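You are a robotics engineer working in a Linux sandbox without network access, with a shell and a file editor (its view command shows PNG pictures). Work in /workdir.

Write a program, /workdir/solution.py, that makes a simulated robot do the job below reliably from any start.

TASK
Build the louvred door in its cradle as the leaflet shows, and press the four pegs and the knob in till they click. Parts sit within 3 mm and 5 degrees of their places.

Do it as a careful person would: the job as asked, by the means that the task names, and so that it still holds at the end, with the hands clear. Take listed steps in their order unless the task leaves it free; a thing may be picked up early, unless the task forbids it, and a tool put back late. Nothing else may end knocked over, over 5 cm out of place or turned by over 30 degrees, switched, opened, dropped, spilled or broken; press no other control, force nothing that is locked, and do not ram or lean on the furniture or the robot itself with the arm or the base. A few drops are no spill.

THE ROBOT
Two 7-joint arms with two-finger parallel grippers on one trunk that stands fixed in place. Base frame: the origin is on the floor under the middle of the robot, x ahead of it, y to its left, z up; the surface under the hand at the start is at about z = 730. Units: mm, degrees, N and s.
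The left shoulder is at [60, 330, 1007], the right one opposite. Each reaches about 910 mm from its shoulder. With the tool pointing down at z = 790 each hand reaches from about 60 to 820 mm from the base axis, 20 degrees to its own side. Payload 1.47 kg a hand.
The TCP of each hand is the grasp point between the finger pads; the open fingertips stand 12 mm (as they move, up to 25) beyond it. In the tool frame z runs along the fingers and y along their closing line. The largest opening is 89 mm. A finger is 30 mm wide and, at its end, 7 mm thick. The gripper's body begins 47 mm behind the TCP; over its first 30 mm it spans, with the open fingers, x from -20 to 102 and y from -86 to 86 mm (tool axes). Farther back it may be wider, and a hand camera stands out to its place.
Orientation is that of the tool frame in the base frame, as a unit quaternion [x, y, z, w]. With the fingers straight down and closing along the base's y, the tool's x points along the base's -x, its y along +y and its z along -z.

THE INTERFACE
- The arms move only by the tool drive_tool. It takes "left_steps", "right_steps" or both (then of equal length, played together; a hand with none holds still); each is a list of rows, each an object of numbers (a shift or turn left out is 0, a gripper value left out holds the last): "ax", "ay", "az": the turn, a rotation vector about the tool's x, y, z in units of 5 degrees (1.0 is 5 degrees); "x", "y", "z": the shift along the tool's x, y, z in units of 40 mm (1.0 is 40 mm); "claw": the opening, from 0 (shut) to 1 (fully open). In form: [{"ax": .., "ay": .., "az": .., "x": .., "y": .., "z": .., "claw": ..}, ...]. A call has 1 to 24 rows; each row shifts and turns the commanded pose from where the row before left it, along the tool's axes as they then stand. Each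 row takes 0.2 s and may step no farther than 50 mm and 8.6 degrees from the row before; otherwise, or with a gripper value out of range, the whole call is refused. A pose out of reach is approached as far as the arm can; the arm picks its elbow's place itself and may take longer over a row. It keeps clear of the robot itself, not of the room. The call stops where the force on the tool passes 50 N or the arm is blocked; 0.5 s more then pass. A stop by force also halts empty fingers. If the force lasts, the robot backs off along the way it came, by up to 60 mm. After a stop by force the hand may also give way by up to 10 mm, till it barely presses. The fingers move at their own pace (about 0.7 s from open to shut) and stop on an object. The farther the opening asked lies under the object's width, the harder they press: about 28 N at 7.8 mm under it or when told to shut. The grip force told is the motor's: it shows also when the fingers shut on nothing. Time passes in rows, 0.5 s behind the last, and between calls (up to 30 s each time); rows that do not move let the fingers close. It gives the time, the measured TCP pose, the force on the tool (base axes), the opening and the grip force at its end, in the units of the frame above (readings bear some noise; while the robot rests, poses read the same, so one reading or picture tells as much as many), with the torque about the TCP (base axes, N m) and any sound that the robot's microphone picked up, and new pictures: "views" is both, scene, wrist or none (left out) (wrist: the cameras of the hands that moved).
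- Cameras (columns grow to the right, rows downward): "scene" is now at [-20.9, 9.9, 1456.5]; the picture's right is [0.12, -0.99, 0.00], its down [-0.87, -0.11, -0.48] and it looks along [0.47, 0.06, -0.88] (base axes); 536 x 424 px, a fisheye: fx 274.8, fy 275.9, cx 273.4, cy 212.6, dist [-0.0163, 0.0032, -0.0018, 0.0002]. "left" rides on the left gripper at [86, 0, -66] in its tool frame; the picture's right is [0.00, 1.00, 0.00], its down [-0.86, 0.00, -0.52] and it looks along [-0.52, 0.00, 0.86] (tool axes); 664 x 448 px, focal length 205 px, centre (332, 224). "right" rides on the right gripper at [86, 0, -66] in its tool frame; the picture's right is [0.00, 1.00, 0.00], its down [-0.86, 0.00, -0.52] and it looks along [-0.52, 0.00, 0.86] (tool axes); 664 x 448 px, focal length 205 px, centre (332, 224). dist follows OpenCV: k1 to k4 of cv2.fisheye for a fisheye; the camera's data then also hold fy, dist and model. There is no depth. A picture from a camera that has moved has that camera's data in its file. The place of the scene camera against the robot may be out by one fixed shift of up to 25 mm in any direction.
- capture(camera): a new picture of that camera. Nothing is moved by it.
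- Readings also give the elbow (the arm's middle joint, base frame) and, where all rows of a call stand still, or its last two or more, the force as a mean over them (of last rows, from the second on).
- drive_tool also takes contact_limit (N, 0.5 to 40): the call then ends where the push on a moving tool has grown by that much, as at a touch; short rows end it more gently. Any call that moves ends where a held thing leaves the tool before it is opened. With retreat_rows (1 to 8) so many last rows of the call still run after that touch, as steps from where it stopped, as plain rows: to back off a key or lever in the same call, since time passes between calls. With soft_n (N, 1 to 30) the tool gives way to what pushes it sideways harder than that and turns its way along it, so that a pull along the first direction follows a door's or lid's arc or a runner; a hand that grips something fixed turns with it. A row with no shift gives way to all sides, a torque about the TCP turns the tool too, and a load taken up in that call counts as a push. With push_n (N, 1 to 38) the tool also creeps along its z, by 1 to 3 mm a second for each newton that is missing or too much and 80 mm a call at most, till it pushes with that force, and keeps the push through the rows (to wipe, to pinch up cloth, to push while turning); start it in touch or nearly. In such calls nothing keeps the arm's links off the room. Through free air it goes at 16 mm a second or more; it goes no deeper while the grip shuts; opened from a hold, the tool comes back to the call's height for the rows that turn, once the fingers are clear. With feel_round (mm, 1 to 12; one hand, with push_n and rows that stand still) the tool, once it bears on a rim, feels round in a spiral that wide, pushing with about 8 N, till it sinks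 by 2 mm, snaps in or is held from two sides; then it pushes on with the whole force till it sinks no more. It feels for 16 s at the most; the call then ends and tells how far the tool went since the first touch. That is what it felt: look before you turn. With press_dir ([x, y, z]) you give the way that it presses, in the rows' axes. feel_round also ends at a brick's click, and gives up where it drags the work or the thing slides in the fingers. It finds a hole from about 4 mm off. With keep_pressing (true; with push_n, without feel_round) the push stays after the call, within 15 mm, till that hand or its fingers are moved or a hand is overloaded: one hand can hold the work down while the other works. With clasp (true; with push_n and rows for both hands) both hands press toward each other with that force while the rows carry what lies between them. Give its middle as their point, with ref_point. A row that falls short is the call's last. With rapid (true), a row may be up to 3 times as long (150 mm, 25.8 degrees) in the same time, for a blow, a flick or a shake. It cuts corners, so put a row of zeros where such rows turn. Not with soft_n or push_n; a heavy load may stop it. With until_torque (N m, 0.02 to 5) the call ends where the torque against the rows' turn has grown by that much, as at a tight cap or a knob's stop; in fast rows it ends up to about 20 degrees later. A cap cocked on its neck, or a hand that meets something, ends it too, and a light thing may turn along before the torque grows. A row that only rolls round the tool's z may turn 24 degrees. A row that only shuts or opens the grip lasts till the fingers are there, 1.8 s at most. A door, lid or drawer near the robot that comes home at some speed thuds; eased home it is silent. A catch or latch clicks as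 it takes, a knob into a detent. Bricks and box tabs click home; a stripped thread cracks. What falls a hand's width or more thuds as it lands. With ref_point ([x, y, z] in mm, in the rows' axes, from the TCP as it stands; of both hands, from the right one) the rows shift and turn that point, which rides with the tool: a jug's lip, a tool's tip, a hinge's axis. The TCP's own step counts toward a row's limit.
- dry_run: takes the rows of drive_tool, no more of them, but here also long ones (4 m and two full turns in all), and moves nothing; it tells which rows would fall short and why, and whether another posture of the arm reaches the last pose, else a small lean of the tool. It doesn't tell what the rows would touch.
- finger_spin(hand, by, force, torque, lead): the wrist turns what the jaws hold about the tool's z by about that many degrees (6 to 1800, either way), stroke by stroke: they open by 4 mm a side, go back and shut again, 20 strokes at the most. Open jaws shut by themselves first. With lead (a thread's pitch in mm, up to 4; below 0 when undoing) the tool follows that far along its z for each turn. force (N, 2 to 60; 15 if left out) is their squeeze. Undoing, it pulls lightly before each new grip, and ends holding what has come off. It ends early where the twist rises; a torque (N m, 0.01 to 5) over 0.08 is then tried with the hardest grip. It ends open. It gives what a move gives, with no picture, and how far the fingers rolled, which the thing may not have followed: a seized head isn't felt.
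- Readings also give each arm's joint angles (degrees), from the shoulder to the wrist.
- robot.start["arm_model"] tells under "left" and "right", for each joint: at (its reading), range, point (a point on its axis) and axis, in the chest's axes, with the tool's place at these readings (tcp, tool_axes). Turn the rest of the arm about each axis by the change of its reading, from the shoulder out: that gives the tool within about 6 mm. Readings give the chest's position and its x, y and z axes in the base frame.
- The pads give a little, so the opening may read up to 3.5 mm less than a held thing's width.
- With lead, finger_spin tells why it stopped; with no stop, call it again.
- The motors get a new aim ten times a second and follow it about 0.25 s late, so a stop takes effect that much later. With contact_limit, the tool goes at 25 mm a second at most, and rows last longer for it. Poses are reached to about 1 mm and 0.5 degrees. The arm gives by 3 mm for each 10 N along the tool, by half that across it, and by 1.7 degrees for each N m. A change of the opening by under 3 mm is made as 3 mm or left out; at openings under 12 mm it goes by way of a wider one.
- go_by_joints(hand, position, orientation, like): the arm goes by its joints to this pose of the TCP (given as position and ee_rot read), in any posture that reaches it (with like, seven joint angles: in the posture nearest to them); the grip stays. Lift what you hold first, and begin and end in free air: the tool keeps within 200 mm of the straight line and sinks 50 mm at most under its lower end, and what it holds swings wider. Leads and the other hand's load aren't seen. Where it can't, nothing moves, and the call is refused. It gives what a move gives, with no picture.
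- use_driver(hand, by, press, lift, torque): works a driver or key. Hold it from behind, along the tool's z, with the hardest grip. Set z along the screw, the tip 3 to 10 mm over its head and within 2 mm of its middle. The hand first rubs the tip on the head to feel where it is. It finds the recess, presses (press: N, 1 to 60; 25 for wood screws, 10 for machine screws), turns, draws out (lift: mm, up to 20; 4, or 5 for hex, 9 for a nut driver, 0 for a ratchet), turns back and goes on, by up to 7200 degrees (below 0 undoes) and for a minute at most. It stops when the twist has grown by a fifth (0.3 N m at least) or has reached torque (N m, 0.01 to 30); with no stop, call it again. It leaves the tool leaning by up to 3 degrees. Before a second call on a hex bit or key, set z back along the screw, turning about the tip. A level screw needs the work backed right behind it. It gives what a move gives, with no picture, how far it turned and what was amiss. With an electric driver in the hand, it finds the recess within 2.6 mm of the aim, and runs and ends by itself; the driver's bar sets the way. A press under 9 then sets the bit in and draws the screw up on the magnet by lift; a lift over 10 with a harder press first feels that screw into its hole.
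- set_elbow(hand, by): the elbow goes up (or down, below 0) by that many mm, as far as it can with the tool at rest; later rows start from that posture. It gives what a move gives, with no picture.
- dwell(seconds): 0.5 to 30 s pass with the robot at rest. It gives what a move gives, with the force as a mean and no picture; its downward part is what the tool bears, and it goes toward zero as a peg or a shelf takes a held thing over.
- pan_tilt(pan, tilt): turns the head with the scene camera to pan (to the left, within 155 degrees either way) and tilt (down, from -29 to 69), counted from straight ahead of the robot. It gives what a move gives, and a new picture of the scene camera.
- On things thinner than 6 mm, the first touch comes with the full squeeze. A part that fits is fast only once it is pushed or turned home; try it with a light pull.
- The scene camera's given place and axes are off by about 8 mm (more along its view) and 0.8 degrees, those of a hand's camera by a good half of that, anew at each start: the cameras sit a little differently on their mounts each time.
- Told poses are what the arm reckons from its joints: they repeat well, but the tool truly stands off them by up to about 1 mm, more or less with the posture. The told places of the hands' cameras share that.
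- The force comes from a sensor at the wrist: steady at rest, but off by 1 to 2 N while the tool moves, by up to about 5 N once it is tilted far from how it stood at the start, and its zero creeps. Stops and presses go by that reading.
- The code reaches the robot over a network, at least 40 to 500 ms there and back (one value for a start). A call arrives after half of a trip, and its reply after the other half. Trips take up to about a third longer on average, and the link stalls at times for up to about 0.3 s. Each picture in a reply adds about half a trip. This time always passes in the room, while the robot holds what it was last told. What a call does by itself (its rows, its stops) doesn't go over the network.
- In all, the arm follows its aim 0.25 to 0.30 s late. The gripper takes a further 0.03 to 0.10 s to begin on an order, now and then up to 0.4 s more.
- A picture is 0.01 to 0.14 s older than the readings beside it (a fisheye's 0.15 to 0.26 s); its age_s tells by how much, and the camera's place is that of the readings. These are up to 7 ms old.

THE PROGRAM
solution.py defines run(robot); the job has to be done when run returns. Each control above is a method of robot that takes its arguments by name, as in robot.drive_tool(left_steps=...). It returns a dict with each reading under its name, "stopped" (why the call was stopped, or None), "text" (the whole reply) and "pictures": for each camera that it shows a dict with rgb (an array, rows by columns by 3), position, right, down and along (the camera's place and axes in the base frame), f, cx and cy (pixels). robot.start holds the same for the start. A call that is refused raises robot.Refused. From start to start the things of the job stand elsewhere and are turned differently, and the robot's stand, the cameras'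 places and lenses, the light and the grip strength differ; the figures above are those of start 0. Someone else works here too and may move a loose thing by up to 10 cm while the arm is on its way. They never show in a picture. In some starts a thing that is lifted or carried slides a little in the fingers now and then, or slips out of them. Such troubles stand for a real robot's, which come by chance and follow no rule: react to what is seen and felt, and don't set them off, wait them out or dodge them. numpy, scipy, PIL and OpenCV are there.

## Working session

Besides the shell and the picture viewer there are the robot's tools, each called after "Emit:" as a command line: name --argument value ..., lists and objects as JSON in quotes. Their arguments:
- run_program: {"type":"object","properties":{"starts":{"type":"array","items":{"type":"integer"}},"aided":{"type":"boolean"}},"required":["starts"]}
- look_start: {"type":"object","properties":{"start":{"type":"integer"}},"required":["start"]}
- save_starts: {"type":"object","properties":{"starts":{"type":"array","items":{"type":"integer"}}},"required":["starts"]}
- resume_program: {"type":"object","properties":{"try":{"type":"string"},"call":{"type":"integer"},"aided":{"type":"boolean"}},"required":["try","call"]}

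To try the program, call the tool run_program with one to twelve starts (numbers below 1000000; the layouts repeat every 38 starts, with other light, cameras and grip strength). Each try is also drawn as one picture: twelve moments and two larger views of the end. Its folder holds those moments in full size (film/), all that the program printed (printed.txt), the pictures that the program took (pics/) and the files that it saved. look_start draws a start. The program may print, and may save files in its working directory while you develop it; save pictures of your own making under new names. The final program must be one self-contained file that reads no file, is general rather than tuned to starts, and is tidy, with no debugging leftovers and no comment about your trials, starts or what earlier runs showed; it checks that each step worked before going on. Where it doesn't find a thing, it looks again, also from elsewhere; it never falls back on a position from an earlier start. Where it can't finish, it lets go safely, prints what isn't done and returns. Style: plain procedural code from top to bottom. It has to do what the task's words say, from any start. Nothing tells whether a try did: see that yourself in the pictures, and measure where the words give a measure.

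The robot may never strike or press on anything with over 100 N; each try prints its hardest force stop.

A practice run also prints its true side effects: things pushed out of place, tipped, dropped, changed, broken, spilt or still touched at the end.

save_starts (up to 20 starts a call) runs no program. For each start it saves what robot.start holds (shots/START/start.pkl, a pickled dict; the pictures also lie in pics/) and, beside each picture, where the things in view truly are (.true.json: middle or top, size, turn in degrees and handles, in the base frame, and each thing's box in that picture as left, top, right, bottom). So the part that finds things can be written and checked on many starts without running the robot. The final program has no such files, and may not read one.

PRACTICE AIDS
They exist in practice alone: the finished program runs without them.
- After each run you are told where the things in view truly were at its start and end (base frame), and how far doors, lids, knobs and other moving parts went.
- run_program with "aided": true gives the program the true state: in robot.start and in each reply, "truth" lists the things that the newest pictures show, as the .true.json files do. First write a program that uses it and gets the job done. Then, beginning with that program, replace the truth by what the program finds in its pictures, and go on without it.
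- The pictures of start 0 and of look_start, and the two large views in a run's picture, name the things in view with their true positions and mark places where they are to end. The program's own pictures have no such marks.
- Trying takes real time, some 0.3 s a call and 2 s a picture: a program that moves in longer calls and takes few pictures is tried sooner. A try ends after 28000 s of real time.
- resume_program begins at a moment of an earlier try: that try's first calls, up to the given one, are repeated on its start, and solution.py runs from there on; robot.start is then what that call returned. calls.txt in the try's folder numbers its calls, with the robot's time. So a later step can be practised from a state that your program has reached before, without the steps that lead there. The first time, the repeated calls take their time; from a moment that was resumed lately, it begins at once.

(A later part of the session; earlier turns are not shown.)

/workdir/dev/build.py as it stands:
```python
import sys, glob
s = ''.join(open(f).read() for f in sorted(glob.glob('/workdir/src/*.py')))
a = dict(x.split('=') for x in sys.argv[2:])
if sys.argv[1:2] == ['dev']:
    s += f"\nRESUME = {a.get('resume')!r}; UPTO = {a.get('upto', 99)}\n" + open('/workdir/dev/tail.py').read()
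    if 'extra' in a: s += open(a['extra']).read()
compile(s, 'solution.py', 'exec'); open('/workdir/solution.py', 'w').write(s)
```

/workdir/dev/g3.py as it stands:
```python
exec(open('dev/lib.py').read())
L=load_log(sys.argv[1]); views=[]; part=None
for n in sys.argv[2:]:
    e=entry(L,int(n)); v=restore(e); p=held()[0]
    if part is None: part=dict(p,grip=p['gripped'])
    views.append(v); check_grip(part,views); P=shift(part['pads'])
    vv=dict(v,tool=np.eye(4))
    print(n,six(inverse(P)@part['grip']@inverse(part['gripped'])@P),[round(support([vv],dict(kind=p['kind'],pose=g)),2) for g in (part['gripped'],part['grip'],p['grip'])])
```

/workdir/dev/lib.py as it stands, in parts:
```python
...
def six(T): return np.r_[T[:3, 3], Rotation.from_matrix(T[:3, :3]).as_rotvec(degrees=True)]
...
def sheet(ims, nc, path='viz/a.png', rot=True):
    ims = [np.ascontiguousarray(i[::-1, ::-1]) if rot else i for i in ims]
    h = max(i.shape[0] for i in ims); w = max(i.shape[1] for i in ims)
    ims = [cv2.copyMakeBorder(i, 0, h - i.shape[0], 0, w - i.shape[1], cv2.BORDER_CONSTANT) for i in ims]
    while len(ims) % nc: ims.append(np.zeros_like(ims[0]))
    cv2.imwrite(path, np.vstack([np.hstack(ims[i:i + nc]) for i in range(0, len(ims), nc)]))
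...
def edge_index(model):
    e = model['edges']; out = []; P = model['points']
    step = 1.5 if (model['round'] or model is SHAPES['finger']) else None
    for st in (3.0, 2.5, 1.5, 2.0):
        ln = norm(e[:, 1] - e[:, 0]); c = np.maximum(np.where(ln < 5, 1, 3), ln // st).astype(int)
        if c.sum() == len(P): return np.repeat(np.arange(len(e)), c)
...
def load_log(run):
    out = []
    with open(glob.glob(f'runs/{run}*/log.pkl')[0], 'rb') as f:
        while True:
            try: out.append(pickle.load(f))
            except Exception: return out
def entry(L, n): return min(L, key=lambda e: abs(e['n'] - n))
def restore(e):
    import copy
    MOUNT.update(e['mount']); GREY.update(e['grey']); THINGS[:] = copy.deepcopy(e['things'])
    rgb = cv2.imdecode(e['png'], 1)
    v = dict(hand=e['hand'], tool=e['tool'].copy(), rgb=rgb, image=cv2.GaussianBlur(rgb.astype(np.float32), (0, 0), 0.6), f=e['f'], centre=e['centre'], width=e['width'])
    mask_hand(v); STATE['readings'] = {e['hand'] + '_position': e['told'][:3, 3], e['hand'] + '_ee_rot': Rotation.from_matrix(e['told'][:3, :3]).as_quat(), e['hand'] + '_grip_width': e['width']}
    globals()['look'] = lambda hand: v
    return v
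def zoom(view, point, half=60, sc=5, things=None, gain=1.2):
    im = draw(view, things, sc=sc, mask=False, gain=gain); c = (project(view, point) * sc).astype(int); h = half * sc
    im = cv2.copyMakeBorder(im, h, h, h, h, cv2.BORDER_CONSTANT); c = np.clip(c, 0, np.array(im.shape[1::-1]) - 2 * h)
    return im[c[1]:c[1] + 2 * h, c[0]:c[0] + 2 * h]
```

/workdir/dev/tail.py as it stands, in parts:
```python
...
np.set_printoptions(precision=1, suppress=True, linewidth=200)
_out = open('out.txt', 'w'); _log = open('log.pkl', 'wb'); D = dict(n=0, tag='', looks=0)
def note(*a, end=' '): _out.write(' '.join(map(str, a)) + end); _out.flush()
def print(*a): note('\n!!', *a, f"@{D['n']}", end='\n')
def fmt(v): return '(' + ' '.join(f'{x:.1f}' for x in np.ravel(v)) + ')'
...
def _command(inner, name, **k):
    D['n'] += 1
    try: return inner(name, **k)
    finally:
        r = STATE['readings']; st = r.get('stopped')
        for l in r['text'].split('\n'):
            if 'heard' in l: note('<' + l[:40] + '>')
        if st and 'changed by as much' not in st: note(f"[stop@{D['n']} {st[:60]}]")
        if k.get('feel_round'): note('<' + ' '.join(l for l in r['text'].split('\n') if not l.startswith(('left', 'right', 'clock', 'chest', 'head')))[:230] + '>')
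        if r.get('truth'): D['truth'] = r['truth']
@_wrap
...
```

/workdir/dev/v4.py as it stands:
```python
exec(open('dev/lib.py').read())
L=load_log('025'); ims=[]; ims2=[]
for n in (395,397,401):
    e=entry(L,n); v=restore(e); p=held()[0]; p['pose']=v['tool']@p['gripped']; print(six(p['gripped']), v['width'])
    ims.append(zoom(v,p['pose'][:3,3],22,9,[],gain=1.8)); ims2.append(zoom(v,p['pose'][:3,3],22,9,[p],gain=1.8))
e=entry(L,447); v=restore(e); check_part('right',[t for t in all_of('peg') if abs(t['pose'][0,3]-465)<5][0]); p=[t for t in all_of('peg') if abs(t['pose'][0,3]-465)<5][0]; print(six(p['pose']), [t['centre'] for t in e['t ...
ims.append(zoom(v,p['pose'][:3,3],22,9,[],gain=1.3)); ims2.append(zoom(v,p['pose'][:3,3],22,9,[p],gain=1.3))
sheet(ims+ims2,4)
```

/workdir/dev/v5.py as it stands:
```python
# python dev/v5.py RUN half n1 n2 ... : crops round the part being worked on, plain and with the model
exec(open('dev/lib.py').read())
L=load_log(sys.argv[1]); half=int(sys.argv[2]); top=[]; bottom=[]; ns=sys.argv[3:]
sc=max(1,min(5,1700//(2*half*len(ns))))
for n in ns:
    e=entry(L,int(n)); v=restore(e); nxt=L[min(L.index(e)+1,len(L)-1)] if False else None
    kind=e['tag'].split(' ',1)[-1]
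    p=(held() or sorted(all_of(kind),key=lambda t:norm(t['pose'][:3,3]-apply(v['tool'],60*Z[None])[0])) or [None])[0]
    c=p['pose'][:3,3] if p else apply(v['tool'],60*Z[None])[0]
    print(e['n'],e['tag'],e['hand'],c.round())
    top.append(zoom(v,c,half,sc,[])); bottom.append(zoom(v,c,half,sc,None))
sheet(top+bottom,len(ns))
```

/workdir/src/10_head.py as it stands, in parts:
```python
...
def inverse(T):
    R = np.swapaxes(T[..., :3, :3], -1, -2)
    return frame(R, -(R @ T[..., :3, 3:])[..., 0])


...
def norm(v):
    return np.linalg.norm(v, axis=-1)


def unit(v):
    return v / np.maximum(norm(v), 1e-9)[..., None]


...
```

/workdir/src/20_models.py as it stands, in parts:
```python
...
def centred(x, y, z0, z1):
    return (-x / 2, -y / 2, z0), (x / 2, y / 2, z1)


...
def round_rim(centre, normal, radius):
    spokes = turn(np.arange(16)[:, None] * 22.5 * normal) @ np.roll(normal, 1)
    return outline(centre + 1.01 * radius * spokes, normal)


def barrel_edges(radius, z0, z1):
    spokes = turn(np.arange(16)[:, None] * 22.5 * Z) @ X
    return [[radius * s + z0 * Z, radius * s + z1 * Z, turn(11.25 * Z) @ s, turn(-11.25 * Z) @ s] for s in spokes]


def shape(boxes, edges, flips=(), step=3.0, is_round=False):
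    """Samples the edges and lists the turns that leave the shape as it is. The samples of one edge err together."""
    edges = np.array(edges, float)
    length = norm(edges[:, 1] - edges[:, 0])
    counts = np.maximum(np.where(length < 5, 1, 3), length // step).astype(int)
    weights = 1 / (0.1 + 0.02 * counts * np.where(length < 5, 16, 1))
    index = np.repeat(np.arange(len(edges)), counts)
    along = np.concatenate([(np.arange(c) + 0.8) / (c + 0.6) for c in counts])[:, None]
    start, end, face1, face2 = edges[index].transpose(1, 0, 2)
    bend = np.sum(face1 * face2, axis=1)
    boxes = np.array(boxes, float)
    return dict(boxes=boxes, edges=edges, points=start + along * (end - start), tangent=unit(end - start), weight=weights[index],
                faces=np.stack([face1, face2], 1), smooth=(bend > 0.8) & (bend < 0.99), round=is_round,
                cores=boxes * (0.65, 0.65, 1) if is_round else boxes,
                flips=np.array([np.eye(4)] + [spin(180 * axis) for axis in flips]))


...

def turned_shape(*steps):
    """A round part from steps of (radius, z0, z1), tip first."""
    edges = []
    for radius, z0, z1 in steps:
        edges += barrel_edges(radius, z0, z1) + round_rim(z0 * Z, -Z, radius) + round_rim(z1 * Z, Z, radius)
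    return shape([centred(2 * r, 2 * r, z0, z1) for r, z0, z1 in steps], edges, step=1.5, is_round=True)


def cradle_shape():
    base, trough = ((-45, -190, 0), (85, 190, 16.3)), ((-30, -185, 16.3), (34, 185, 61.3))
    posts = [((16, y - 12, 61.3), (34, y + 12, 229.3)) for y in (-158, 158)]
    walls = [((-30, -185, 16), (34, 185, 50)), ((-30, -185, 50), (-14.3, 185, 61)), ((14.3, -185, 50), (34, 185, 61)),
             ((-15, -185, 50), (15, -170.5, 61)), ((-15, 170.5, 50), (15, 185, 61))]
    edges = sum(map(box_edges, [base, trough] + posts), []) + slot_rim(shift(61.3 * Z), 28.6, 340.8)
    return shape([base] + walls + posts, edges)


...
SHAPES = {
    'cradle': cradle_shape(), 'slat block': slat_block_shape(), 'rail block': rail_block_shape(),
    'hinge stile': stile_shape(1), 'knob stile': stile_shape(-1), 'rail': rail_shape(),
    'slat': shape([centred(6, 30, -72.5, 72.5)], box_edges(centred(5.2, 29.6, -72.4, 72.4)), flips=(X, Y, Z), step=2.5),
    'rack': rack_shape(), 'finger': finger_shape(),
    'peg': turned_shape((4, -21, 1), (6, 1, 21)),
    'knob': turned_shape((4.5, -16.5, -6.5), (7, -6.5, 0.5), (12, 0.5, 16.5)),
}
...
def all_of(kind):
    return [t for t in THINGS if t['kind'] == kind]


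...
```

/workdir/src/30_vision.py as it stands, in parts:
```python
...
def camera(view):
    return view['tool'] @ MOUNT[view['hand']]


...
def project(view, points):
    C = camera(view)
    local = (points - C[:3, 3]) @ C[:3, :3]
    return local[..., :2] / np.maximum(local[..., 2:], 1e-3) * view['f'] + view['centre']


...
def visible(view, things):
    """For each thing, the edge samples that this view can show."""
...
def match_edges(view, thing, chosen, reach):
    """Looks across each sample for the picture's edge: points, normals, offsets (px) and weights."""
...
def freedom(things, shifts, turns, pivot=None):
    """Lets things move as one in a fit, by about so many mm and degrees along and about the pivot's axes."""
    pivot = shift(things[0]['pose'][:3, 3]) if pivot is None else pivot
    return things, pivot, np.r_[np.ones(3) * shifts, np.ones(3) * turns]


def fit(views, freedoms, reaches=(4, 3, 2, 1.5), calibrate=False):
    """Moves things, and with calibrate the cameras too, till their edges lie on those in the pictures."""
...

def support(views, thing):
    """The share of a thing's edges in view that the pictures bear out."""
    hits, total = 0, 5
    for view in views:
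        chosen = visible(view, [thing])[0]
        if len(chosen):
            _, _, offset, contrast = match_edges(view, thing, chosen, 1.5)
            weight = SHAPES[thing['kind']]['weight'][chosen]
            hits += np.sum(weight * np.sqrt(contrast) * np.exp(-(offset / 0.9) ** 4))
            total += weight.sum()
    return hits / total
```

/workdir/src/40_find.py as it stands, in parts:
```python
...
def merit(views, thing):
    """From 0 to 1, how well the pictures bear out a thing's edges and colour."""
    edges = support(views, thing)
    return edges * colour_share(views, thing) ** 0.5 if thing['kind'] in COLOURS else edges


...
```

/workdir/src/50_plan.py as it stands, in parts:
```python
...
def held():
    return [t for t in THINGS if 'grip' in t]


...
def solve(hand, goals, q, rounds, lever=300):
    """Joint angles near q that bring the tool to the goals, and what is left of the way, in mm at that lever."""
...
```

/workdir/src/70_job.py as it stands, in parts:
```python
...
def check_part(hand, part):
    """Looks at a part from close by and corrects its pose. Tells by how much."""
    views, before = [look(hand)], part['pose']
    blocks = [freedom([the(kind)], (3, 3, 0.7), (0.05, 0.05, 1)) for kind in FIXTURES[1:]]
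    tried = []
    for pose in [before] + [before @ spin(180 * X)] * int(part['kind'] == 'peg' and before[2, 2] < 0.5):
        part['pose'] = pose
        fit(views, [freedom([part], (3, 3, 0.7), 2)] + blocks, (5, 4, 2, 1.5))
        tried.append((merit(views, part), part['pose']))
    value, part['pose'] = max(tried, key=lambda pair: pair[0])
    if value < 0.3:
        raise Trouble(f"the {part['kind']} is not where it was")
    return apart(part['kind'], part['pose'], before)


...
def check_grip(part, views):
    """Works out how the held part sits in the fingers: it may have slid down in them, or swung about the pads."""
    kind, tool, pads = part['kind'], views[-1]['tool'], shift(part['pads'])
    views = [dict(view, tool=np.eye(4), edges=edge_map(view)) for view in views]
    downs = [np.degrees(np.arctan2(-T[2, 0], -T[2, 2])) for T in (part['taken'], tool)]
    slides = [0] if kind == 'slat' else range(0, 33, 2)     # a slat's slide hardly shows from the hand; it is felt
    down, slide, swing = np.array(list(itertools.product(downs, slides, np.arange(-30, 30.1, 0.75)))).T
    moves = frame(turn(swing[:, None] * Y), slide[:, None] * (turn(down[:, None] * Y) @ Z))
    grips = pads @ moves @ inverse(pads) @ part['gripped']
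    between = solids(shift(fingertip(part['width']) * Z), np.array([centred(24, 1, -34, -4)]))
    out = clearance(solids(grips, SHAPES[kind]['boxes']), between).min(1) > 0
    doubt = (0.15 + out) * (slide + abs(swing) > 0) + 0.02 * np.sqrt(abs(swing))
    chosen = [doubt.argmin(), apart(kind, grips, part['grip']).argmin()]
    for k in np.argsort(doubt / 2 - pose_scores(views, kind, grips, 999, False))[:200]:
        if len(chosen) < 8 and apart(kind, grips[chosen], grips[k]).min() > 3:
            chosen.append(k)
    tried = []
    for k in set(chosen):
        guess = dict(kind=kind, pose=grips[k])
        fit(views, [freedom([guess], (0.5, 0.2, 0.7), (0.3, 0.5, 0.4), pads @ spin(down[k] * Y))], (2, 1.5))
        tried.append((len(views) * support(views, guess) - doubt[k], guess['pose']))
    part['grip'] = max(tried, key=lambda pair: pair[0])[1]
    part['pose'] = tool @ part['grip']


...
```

View /workdir/viz/a.png

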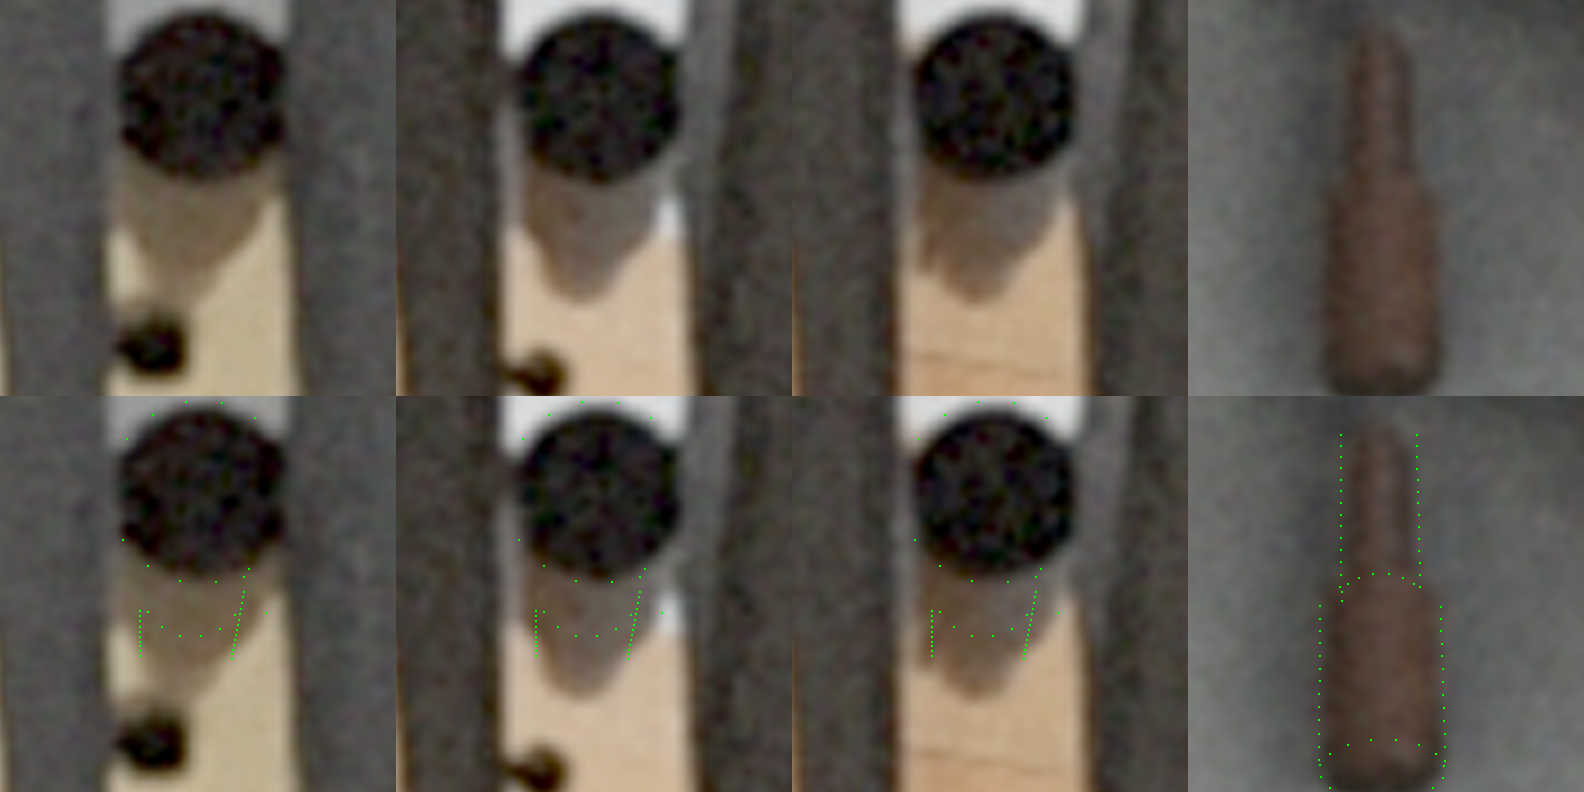

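```bash
cd /workdir; python - <<'EOF'
s=open('src/20_models.py').read()
a=s.index('def turned_shape'); b=s.index('def cradle_shape')
s=s[:a]+'''def turned_shape(*steps):
    """A round part from widening steps of (radius, z0, z1), tip first. Its rounded edges make it look a little slimmer."""
    edges = []
    for radius, z0, z1 in steps:
        edges += barrel_edges(radius - 0.4, z0 + 1, z1) + end_rim(radius - 0.7, z0 + 0.2, -Z)
    edges += end_rim(radius - 0.55, z1 - 0.2, Z)
    return shape([centred(2 * r, 2 * r, z0, z1) for r, z0, z1 in steps], edges, step=1.5, is_round=True)


'''+s[b:]
s=s.replace('''def barrel_edges(''','''def end_rim(radius, z, normal):
    return [[a, b, normal, unit((a + b) * (1, 1, 0))] for a, b, _, _ in round_rim(z * Z, Z, radius)]


def barrel_edges(''')
s=s.replace("cores=boxes * (0.65, 0.65, 1) if is_round else boxes,","cores=np.concatenate([boxes * (x, y, 1) for x, y in ((0.9, 0.4), (0.7, 0.7), (0.4, 0.9))]) if is_round else boxes,")
open('src/20_models.py','w').write(s)
s=open('dev/tail.py').read()
s=s.replace("        if r.get('truth')","        h = k.get('hand') or ('left' if 'left_steps' in k else 'right'); _cmd.write(f\"{D['n']} {r['clock']:.0f} {name[:2]} {h[0]} {fmt(r[h+'_position'])} w{r[h+'_grip_width']} f{fmt(r[h+'_force'])} {k.get('contact_limit','')} {(st or '')[:50]}\\n\"); _cmd.flush()\n        if r.get('truth')")
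s=s.replace("_out = open(","_cmd = open('cmd.txt', 'w'); _out = open(")
open('dev/tail.py','w').write(s)
EOF
python dev/g3.py 025 395;python dev/g3.py 025 397 399 401; python dev/v4.py; cat > dev/m7.py <<'EOF'
exec(open('dev/lib.py').read())
L=load_log('025'); C=[e for e in L if e['tag']=='close']; views=[restore(e) for e in C]; restore(entry(L,389))
for p in all_of('peg')+all_of('knob'):
    fit(views,[freedom([p],2,4)],(2,2,1.5)); print(p['kind'],p['pose'][:3,3],p['pose'][:3,2],round(support(views,p),2),round(merit(views,p),2))
for kind in ('peg','knob'):
    M=SHAPES[kind]; idx=edge_index(M); groups={}
    for p in all_of(kind):
        for v in views:
            c=visible(v,[p])[0]
            if len(c)<3: continue
            pts,across,off,w=match_edges(v,p,c,2.5); loc=M['points'][c]; out=unit(loc*(1,1,0))@p['pose'][:3,:3].T
            d=np.sum((project(v,pts+out)-project(v,pts))*across,1); dz=np.sum((project(v,pts+p['pose'][:3,2])-project(v,pts))*across,1)
            for k,a,b,o,ww in zip(idx[c]//16,d,dz,off,w): groups.setdefault(k,[]).append((a,b,o,ww))
    for k,g in sorted(groups.items()):
        g=np.array(g); x=np.zeros(2)
        for sc in (2,1,.5,.5): w=g[:,3]/(1+((g[:,2]-g[:,:2]@x)/sc)**2); x=np.linalg.solve(g[:,:2].T@(w[:,None]*g[:,:2])+.1*np.eye(2),g[:,:2].T@(w*g[:,2]))
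        e=M['edges'][16*k]; print(kind,k,'r',round(float(norm(e[0][:2])),1),'z',e[0][2],e[1][2],'dr,dz',x,len(g),g[:,3].mean().round(2))
EOF
python dev/m7.py
```

```text
395 [ -2.8    0.17   5.39  -0.06 -20.26  -0.05] [np.float64(0.28), np.float64(0.59), np.float64(0.28)]
397 [ 0.13  0.12  0.1  -0.07 -0.07 -0.04] [np.float64(0.39), np.float64(0.42), np.float64(0.59)]
399 [  2.98   0.26   2.1   -0.02 -12.15   0.04] [np.float64(0.3), np.float64(0.74), np.float64(0.51)]
401 [  2.66   0.21   2.46   0.04 -12.77   0.06] [np.float64(0.38), np.float64(0.63), np.float64(0.51)]
[ -16.43   -0.     31.54 -134.67   86.26  -36.08] 12.2
[ -16.43   -0.     31.54 -134.67   86.26  -36.08] 12.2
[ -16.43   -0.     31.54 -134.67   86.26  -36.08] 12.2
[ 463.89  -26.59  737.4    75.44  -80.01 -102.63] [[465.0, -27.0, 736.0], [513.0, -49.0, 736.0], [476.0, -281.0, 736.0]] [ 449.7   -19.    820.1   -38.66 -175.78    0.1 ]
peg [419.2  -82.73 759.64] [-0.   -0.01  1.  ] 0.78 0.54
peg [ 475.06 -279.59  736.85] [ 0.73 -0.68  0.  ] 0.69 0.65
peg [ 505.46 -266.37  736.7 ] [ 0.9  -0.44  0.03] 0.67 0.6
peg [512.07 -47.93 737.2 ] [-0.75  0.67  0.  ] 0.58 0.53
knob [ 418.45 -235.3   763.58] [0.03 0.02 1.  ] 0.57 0.51
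peg 0 r 3.6 z -20.0 1.0 dr,dz [ 0.07 -0.  ] 278 0.9
peg 1 r 3.3 z -20.8 -20.8 dr,dz [-0.74 -0.01] 102 0.57
peg 2 r 5.6 z 2.0 21.0 dr,dz [0.26 0.  ] 372 0.98
peg 3 r 5.4 z 1.2 1.2 dr,dz [0.76 0.42] 134 0.56
peg 4 r 5.5 z 20.8 20.8 dr,dz [-0.08  0.04] 182 0.89
knob 4 r 11.6 z 1.5 16.5 dr,dz [ 0.02 -0.  ] 72 0.77
knob 5 r 11.4 z 0.7 0.7 dr,dz [-0.71 -0.78] 69 0.69
knob 6 r 11.6 z 16.3 16.3 dr,dz [0.69 0.79] 162 1.0
```

View /workdir/viz/a.png

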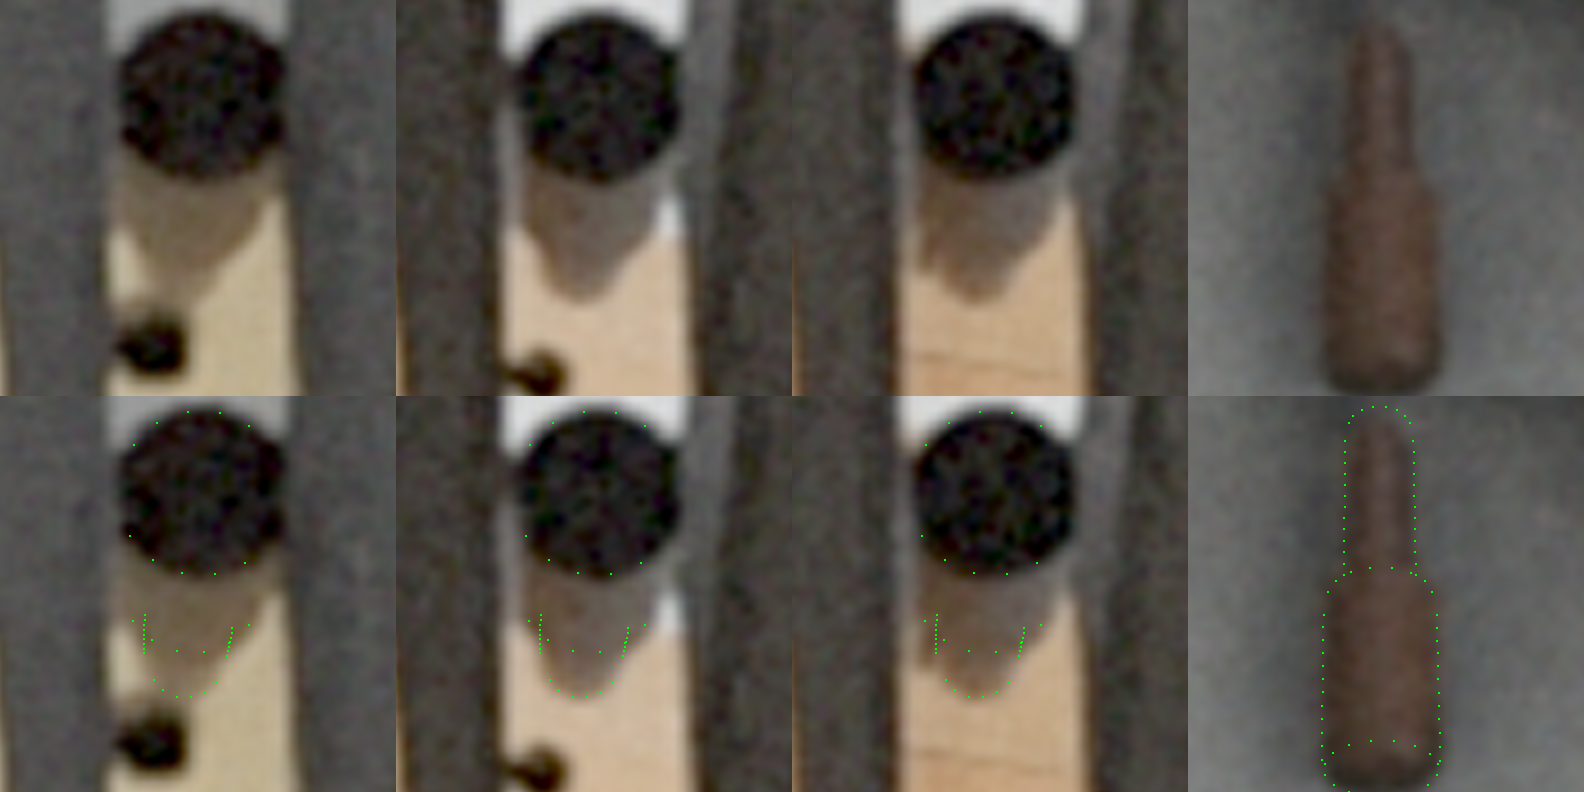

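```bash
cd /workdir; python - <<'EOF'
s=open('src/20_models.py').read()
s=s.replace("edges += barrel_edges(radius - 0.4, z0 + 1, z1) + end_rim(radius - 0.7, z0 + 0.2, -Z)\n    edges += end_rim(radius - 0.55, z1 - 0.2, Z)",
"edges += barrel_edges(radius - 0.25, z0 + 1, z1) + end_rim(radius - (0.3 if edges else 1.2), z0 + 0.4, -Z)\n    edges += end_rim(radius - 0.5, z1 - 0.2, Z)")
s=s.replace("(12, 0.5, 16.5))","(12.2, 0.5, 17.5))")
open('src/20_models.py','w').write(s)
s=open('src/30_vision.py').read()
a=s.index('def support')
s=s[:a]+'''def agreement(views, thing):
    """How much of a thing's edges the pictures bear out, and how much of them is in view."""
    model, hits, total = SHAPES[thing['kind']], 0, 0
    for view in views:
        chosen = visible(view, [thing])[0]
        if len(chosen):
            points, _, offset, contrast = match_edges(view, thing, chosen, 1.5)
            sight = unit(points - camera(view)[:3, 3]) @ thing['pose'][:3, :3]
            weight = model['weight'][chosen] * norm(np.cross(sight, model['tangent'][chosen]))
            hits += np.sum(weight * np.sqrt(contrast) * np.exp(-(offset / 0.9) ** 4))
            total += weight.sum()
    return hits, total


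def support(views, thing):
    hits, total = agreement(views, thing)
    return hits / (total + 5)
'''
open('src/30_vision.py','w').write(s)
s=open('src/70_job.py').read()
s=s.replace("""    tried = []
    for k in set(chosen):""","""    tried, usual = [], agreement(views, dict(kind=kind, pose=part['gripped']))[1] / len(views) + 20
    for k in set(chosen):""")
s=s.replace("""        tried.append((len(views) * support(views, guess) - doubt[k], guess['pose']))""","""        hits, total = agreement(views, guess)
        tried.append(((hits - 0.35 * total) / usual - doubt[k], guess['pose']))""")
open('src/70_job.py','w').write(s)
EOF
python dev/g3.py 025 395;python dev/g3.py 025 397 399 401; python dev/m7.py | head -12;  python dev/build.py dev resume=/workdir/runs/025_start1/state370.pkl; ls runs/025_start1
```

```text
395 [ 0.22  0.08  0.18 -0.07  0.15 -0.04] [np.float64(0.41), np.float64(0.46), np.float64(0.41)]
397 [ 0.22  0.05  0.18 -0.02  0.2  -0.01] [np.float64(0.5), np.float64(0.52), np.float64(0.53)]
399 [ 0.27  0.07  0.09 -0.02  0.21 -0.01] [np.float64(0.46), np.float64(0.43), np.float64(0.3)]
401 [ 0.37  0.11  0.02 -0.02  0.4  -0.01] [np.float64(0.47), np.float64(0.52), np.float64(0.28)]
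peg [419.11 -82.69 759.68] [ 0.   -0.01  1.  ] 0.82 0.56
peg [ 474.99 -279.51  736.97] [ 0.73 -0.68 -0.01] 0.75 0.71
peg [ 505.31 -266.2   736.91] [ 0.89 -0.45  0.02] 0.72 0.65
peg [512.11 -48.18 737.27] [-0.74  0.67 -0.01] 0.67 0.61
knob [ 419.14 -235.62  763.43] [-0.01  0.04  1.  ] 0.58 0.52
peg 0 r 3.8 z -20.0 1.0 dr,dz [0.09 0.  ] 279 0.89
peg 1 r 2.8 z -20.6 -20.6 dr,dz [-0.31 -0.15] 98 0.59
peg 2 r 5.8 z 2.0 21.0 dr,dz [ 0.11 -0.  ] 372 0.99
peg 3 r 5.8 z 1.4 1.4 dr,dz [0.36 0.23] 136 0.57
peg 4 r 5.6 z 20.8 20.8 dr,dz [-0.18  0.19] 183 0.89
knob 4 r 11.9 z 1.5 17.5 dr,dz [-0.11  0.  ] 72 0.79
knob 5 r 12.0 z 0.9 0.9 dr,dz [0.14 0.43] 100 0.68
calls.txt
ctl.txt
film
film.png
log.pkl
out.txt
pics
printed.txt
solution.py
state348.pkl
state370.pkl
state444.pkl
```

Emit:
resume_program --try "025_start1" --call 370 --aided true

```text
start 1: the program ran to its end; ended at 1122 s after 279 calls; force stops 0; side effects: door peg2 is still touched; picture: runs/026_start1/film.png
truly, at the start (base frame, mm): hinge stile middle [482.0, 220.0, 763.0], turned -82.0 degrees; knob stile middle [415.0, 211.0, 763.0], turned -82.0 degrees; tenoned rail middle [490.0, -120.0, 820.0], turned -90.0 degrees; tenoned rail middle [490.0, -200.0, 820.0], turned -90.0 degrees; louvre slat middle [580.0, -105.0, 808.0], turned -90.0 degrees; louvre slat middle [580.0, -165.0, 808.0], turned -90.0 degrees; louvre slat middle [580.0, -225.0, 808.0], turned -90.0 degrees; louvre slat middle [650.0, -105.0, 808.0], turned -90.0 degrees; louvre slat middle [650.0, -165.0, 808.0], turned -90.0 degrees; louvre slat middle [650.0, -225.0, 808.0], turned -90.0 degrees; louvre slat middle [720.0, -105.0, 808.0], turned -90.0 degrees; louvre slat middle [720.0, -165.0, 808.0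], turned -90.0 degrees; louvre slat middle [720.0, -225.0, 808.0], turned -90.0 degrees; walnut peg middle [420.0, -84.0, 759.0], turned 90.0 degrees; walnut peg middle [513.0, -49.0, 736.0], turned -42.0 degrees; walnut peg middle [476.0, -281.0, 736.0], turned 137.0 degrees
truly, at the end (base frame, mm): hinge stile middle [595.0, 161.0, 797.0], turned -90.0 degrees; knob stile middle [596.0, 161.0, 951.0], turned -90.0 degrees; tenoned rail middle [596.0, 311.0, 874.0], turned -90.0 degrees; tenoned rail middle [596.0, 11.0, 874.0], turned -90.0 degrees; louvre slat middle [596.0, 272.0, 868.0], turned 125.0 degrees; louvre slat middle [595.0, 189.0, 868.0], turned 125.0 degrees; louvre slat middle [595.0, 105.0, 868.0], turned -55.0 degrees; louvre slat middle [596.0, 245.0, 868.0], turned -55.0 degrees; louvre slat middle [596.0, 161.0, 868.0], turned -55.0 degrees; louvre slat middle [595.0, 77.0, 868.0], turned -55.0 degrees; louvre slat middle [596.0, 216.0, 868.0], turned -55.0 degrees; louvre slat middle [595.0, 133.0, 868.0], turned -55.0 degrees; louvre slat middle [595.0, 48.0, 868.0], turned -55.0 degrees; walnut peg middle [583.0, 11.0, 946.0], turned 90.0 degrees; walnut peg middle [307.0, 492.0, 1108.0], turned 150.0 degrees; walnut peg middle [476.0, -281.0, 736.0], turned 137.0 degrees
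```

```bash
cd /workdir; cat $(ls -d runs/* | tail -1)/out.txt
```

```text
13 peg@370 close peg:3 [73, 67, 60] | R c9 w12 t1>0 d1.1 m73@390 
!! peg: the peg was missed @394
short6@396 survey t=740 cpu=11 cradle(594.8 160.9) peg:2
13 peg@434 | R c8 w12 t60>30 d1.1 m64@437 g12.2 h(0.7 0.3 9.8)@448 t(-0.6 -0.3 3.3) t(0.5 -0.1 3.2) t(0.6 2.0 3.4) t(0.6 -1.8 3.5) h(-1.0 -0.7 -10.6)@472 t(-0.5 0.3 11.4) T(1.5 0.4 13.3) p9.9 m66@487 | press p10.4 m83@490 <heard: snap> R t0 w65.2 t=860
14 peg@496 | L c10 w12 t1>0 d42.3 m75@501 replan | L c7 w42 t1>0 d0.8 m67@505 g42.1 T(-0.9 0.1 -0.3) | L c8 w12 t0>30 d42.1 m81@525 replan | L c7 w12 t0>45 d1.0 m80@528 g12.2 h(-0.4 -0.9 6.1)@539 t(0.4 0.2 0.6) t(-0.3 -0.3 0.7) t(-0.1 2.1 0.7) t(-0.9 -1.8 1.0) h(0.1 0.5 -6.1)@561 h(-0.2 -0.5 6.2)@563 h(-0.1 -0.0 -6.7)@565 t(0.2 -0.0 0.7) t(1.4 0.1 0.5) t(-0.9 -0.2 8.0) t(-0.2 3.2 0.4) t(-0.1 -3.5 0.5) h(-0.3 -0.8 6.0)@590 t(0.3 0.0 1.0) t(1.3 -1.4 0.7) t(-1.0 1.5 0.7) t(1.2 1.0 0.8) t(-1.5 -2.9 7.1) h(-0.0 0.5 -6.2)@611 t(-0.3 -0.1 8.4) t(-0.0 4.5 1.1) t(-0.0 -5.2 1.0) t(2.3 0.1 1.2) t(-1.7 0.3 1.9) 
!! peg: the peg would not go in @648

!! Not done: peg, peg, peg, knob @648
end t=1122 real=947 cpu=46 looks=50
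```

```bash
cd /workdir; sed -n '/^389 /,/^396 /p' runs/026*/cmd.txt; sed -n '/^528 /,/^546 /p' runs/026*/cmd.txt; python dev/v5.py 026 28 390 501 505 525 528 535 539 561
```

```text
389 666 dr r (495.1 -33.5 820.1) w28.1 f(0.1 -0.5 0.0)  
390 667 dr r (495.1 -33.5 820.1) w28.1 f(-0.2 -0.2 -0.2)  
391 669 dr r (496.2 -32.2 783.6) w28.1 f(0.5 -0.7 0.4)  
392 670 dr r (495.6 -33.7 771.2) w28.1 f(-0.1 -0.3 -0.2) 6 
393 672 dr r (495.5 -32.4 761.0) w28.1 f(0.2 -0.6 0.0) 4 
394 673 dr r (497.0 -31.5 765.6) w0.0 f(-0.2 -0.3 6.3)  
395 675 dr r (496.9 -31.6 765.9) w11.9 f(-0.1 -0.5 0.1)  
396 678 dr r (495.4 -32.0 800.0) w11.9 f(0.2 -0.5 -0.2) 8 
528 934 dr l (452.6 -96.3 850.2) w28.1 f(-0.6 -0.1 -0.7)  
529 936 dr l (455.0 -97.4 812.8) w28.1 f(-0.7 0.3 -0.4)  
530 937 dr l (453.0 -97.2 801.6) w28.1 f(-0.7 0.2 -0.2) 6 
531 939 dr l (453.0 -97.6 790.8) w28.1 f(-0.7 0.3 -0.2) 4 
532 940 dr l (452.9 -97.6 790.7) w12.2 f(-0.8 0.2 -0.2)  
533 942 dr l (453.1 -96.8 839.2) w12.2 f(-0.6 0.6 -0.5)  
534 944 dr l (452.8 -96.9 838.7) w12.2 f(-0.6 0.6 -0.2)  
535 946 go l (443.6 62.3 898.3) w12.2 f(-1.0 0.4 -0.1)  
536 948 go l (471.0 328.1 962.1) w12.2 f(-1.0 0.0 -0.3)  
537 949 dr l (471.0 328.2 962.2) w12.2 f(-0.9 0.1 -0.5)  
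538 953 dr l (520.0 327.3 962.4) w12.2 f(-0.9 0.3 -0.4) 6 
539 954 dr l (520.0 327.4 962.4) w12.2 f(-0.9 0.3 -0.4)  
540 956 dr l (517.1 327.6 961.6) w12.2 f(-0.5 0.5 -0.4) 6 
541 957 dr l (517.0 327.2 962.1) w12.2 f(-0.7 0.0 -0.5)  
542 960 dr l (537.6 326.5 962.0) w12.2 f(-0.9 0.2 -0.4) 5 
543 962 dr l (545.7 326.7 962.2) w12.2 f(-1.8 0.3 -0.1) 4.5 stopped in row 7 (left hand): the force on the too
544 963 dr l (538.4 326.7 962.0) w12.2 f(-0.8 -0.1 -0.5)  
545 964 dr l (538.5 326.2 962.2) w12.2 f(-0.7 0.1 -0.3) 5 
546 966 dr l (545.9 326.1 961.9) w12.2 f(-1.2 0.0 -0.5) 4.5 stopped in row 7 (left hand): the force on the too
390 pick peg right [512. -48. 737.]
501 pick peg left [516. -45. 737.]
505 pick peg left [517. -43. 737.]
525 pick peg left [ 455. -110.  767.]
528 pick peg left [ 454. -110.  767.]
534 grip peg left [ 453. -110.  815.]
539 grip peg left [534. 311. 946.]
561 grip peg left [486. 312. 945.]
```

View /workdir/viz/a.png

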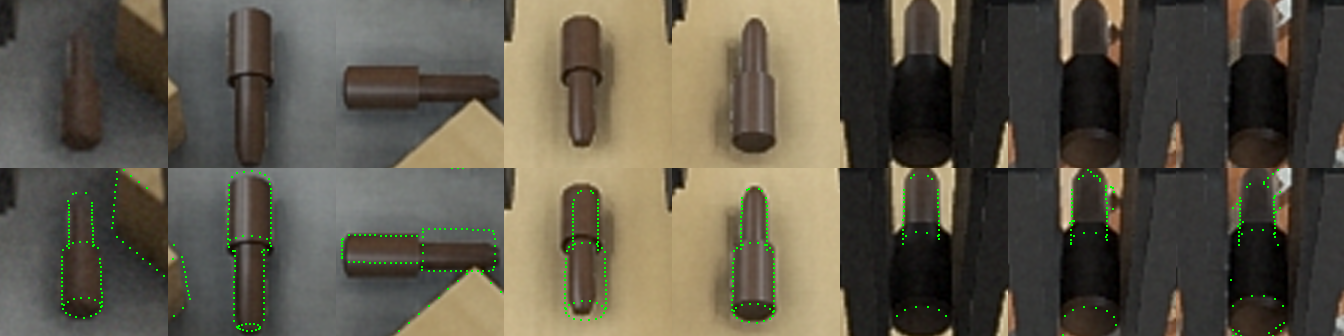

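```bash
cd /workdir; cat > dev/v4.py <<'EOF'
exec(open('dev/lib.py').read())
L=load_log('026'); ims=[]; ims2=[]; ims3=[]
for n,m in ((537,539),(539,541),(541,561),(561,563),(563,565),(588,590)):
    e=entry(L,m); restore(e); g=held()[0]['grip']
    e=entry(L,n); v=restore(e); p=held()[0]; p['pose']=v['tool']@p['gripped']; c=p['pose'][:3,3]; a=agreement([v],p)
    ims.append(zoom(v,c,36,4,[p],gain=1.8)); p['pose']=v['tool']@g; ims2.append(zoom(v,c,36,4,[p],gain=1.8)); print(e['n'],np.array(a),np.array(agreement([v],p)), six(g@inverse(p['gripped']))[4].round(1))
print(six(p['gripped']),p['pads'])
sheet(ims+ims2,6)
EOF
python dev/v4.py
```

```text
537 [37.64 84.77] [39.83 84.77] 0.1
539 [34.97 84.77] [46.58 79.01] 6.1
541 [41.25 84.77] [49.05 79.04] 6.1
561 [34.59 84.77] [41.93 84.71] -0.1
563 [29.36 84.77] [49.47 78.98] 6.2
588 [37.03 84.77] [37.87 84.74] 0.1
[-13.99   0.    23.28 127.07   0.13 127.37] [-3.5   0.   23.02]
```

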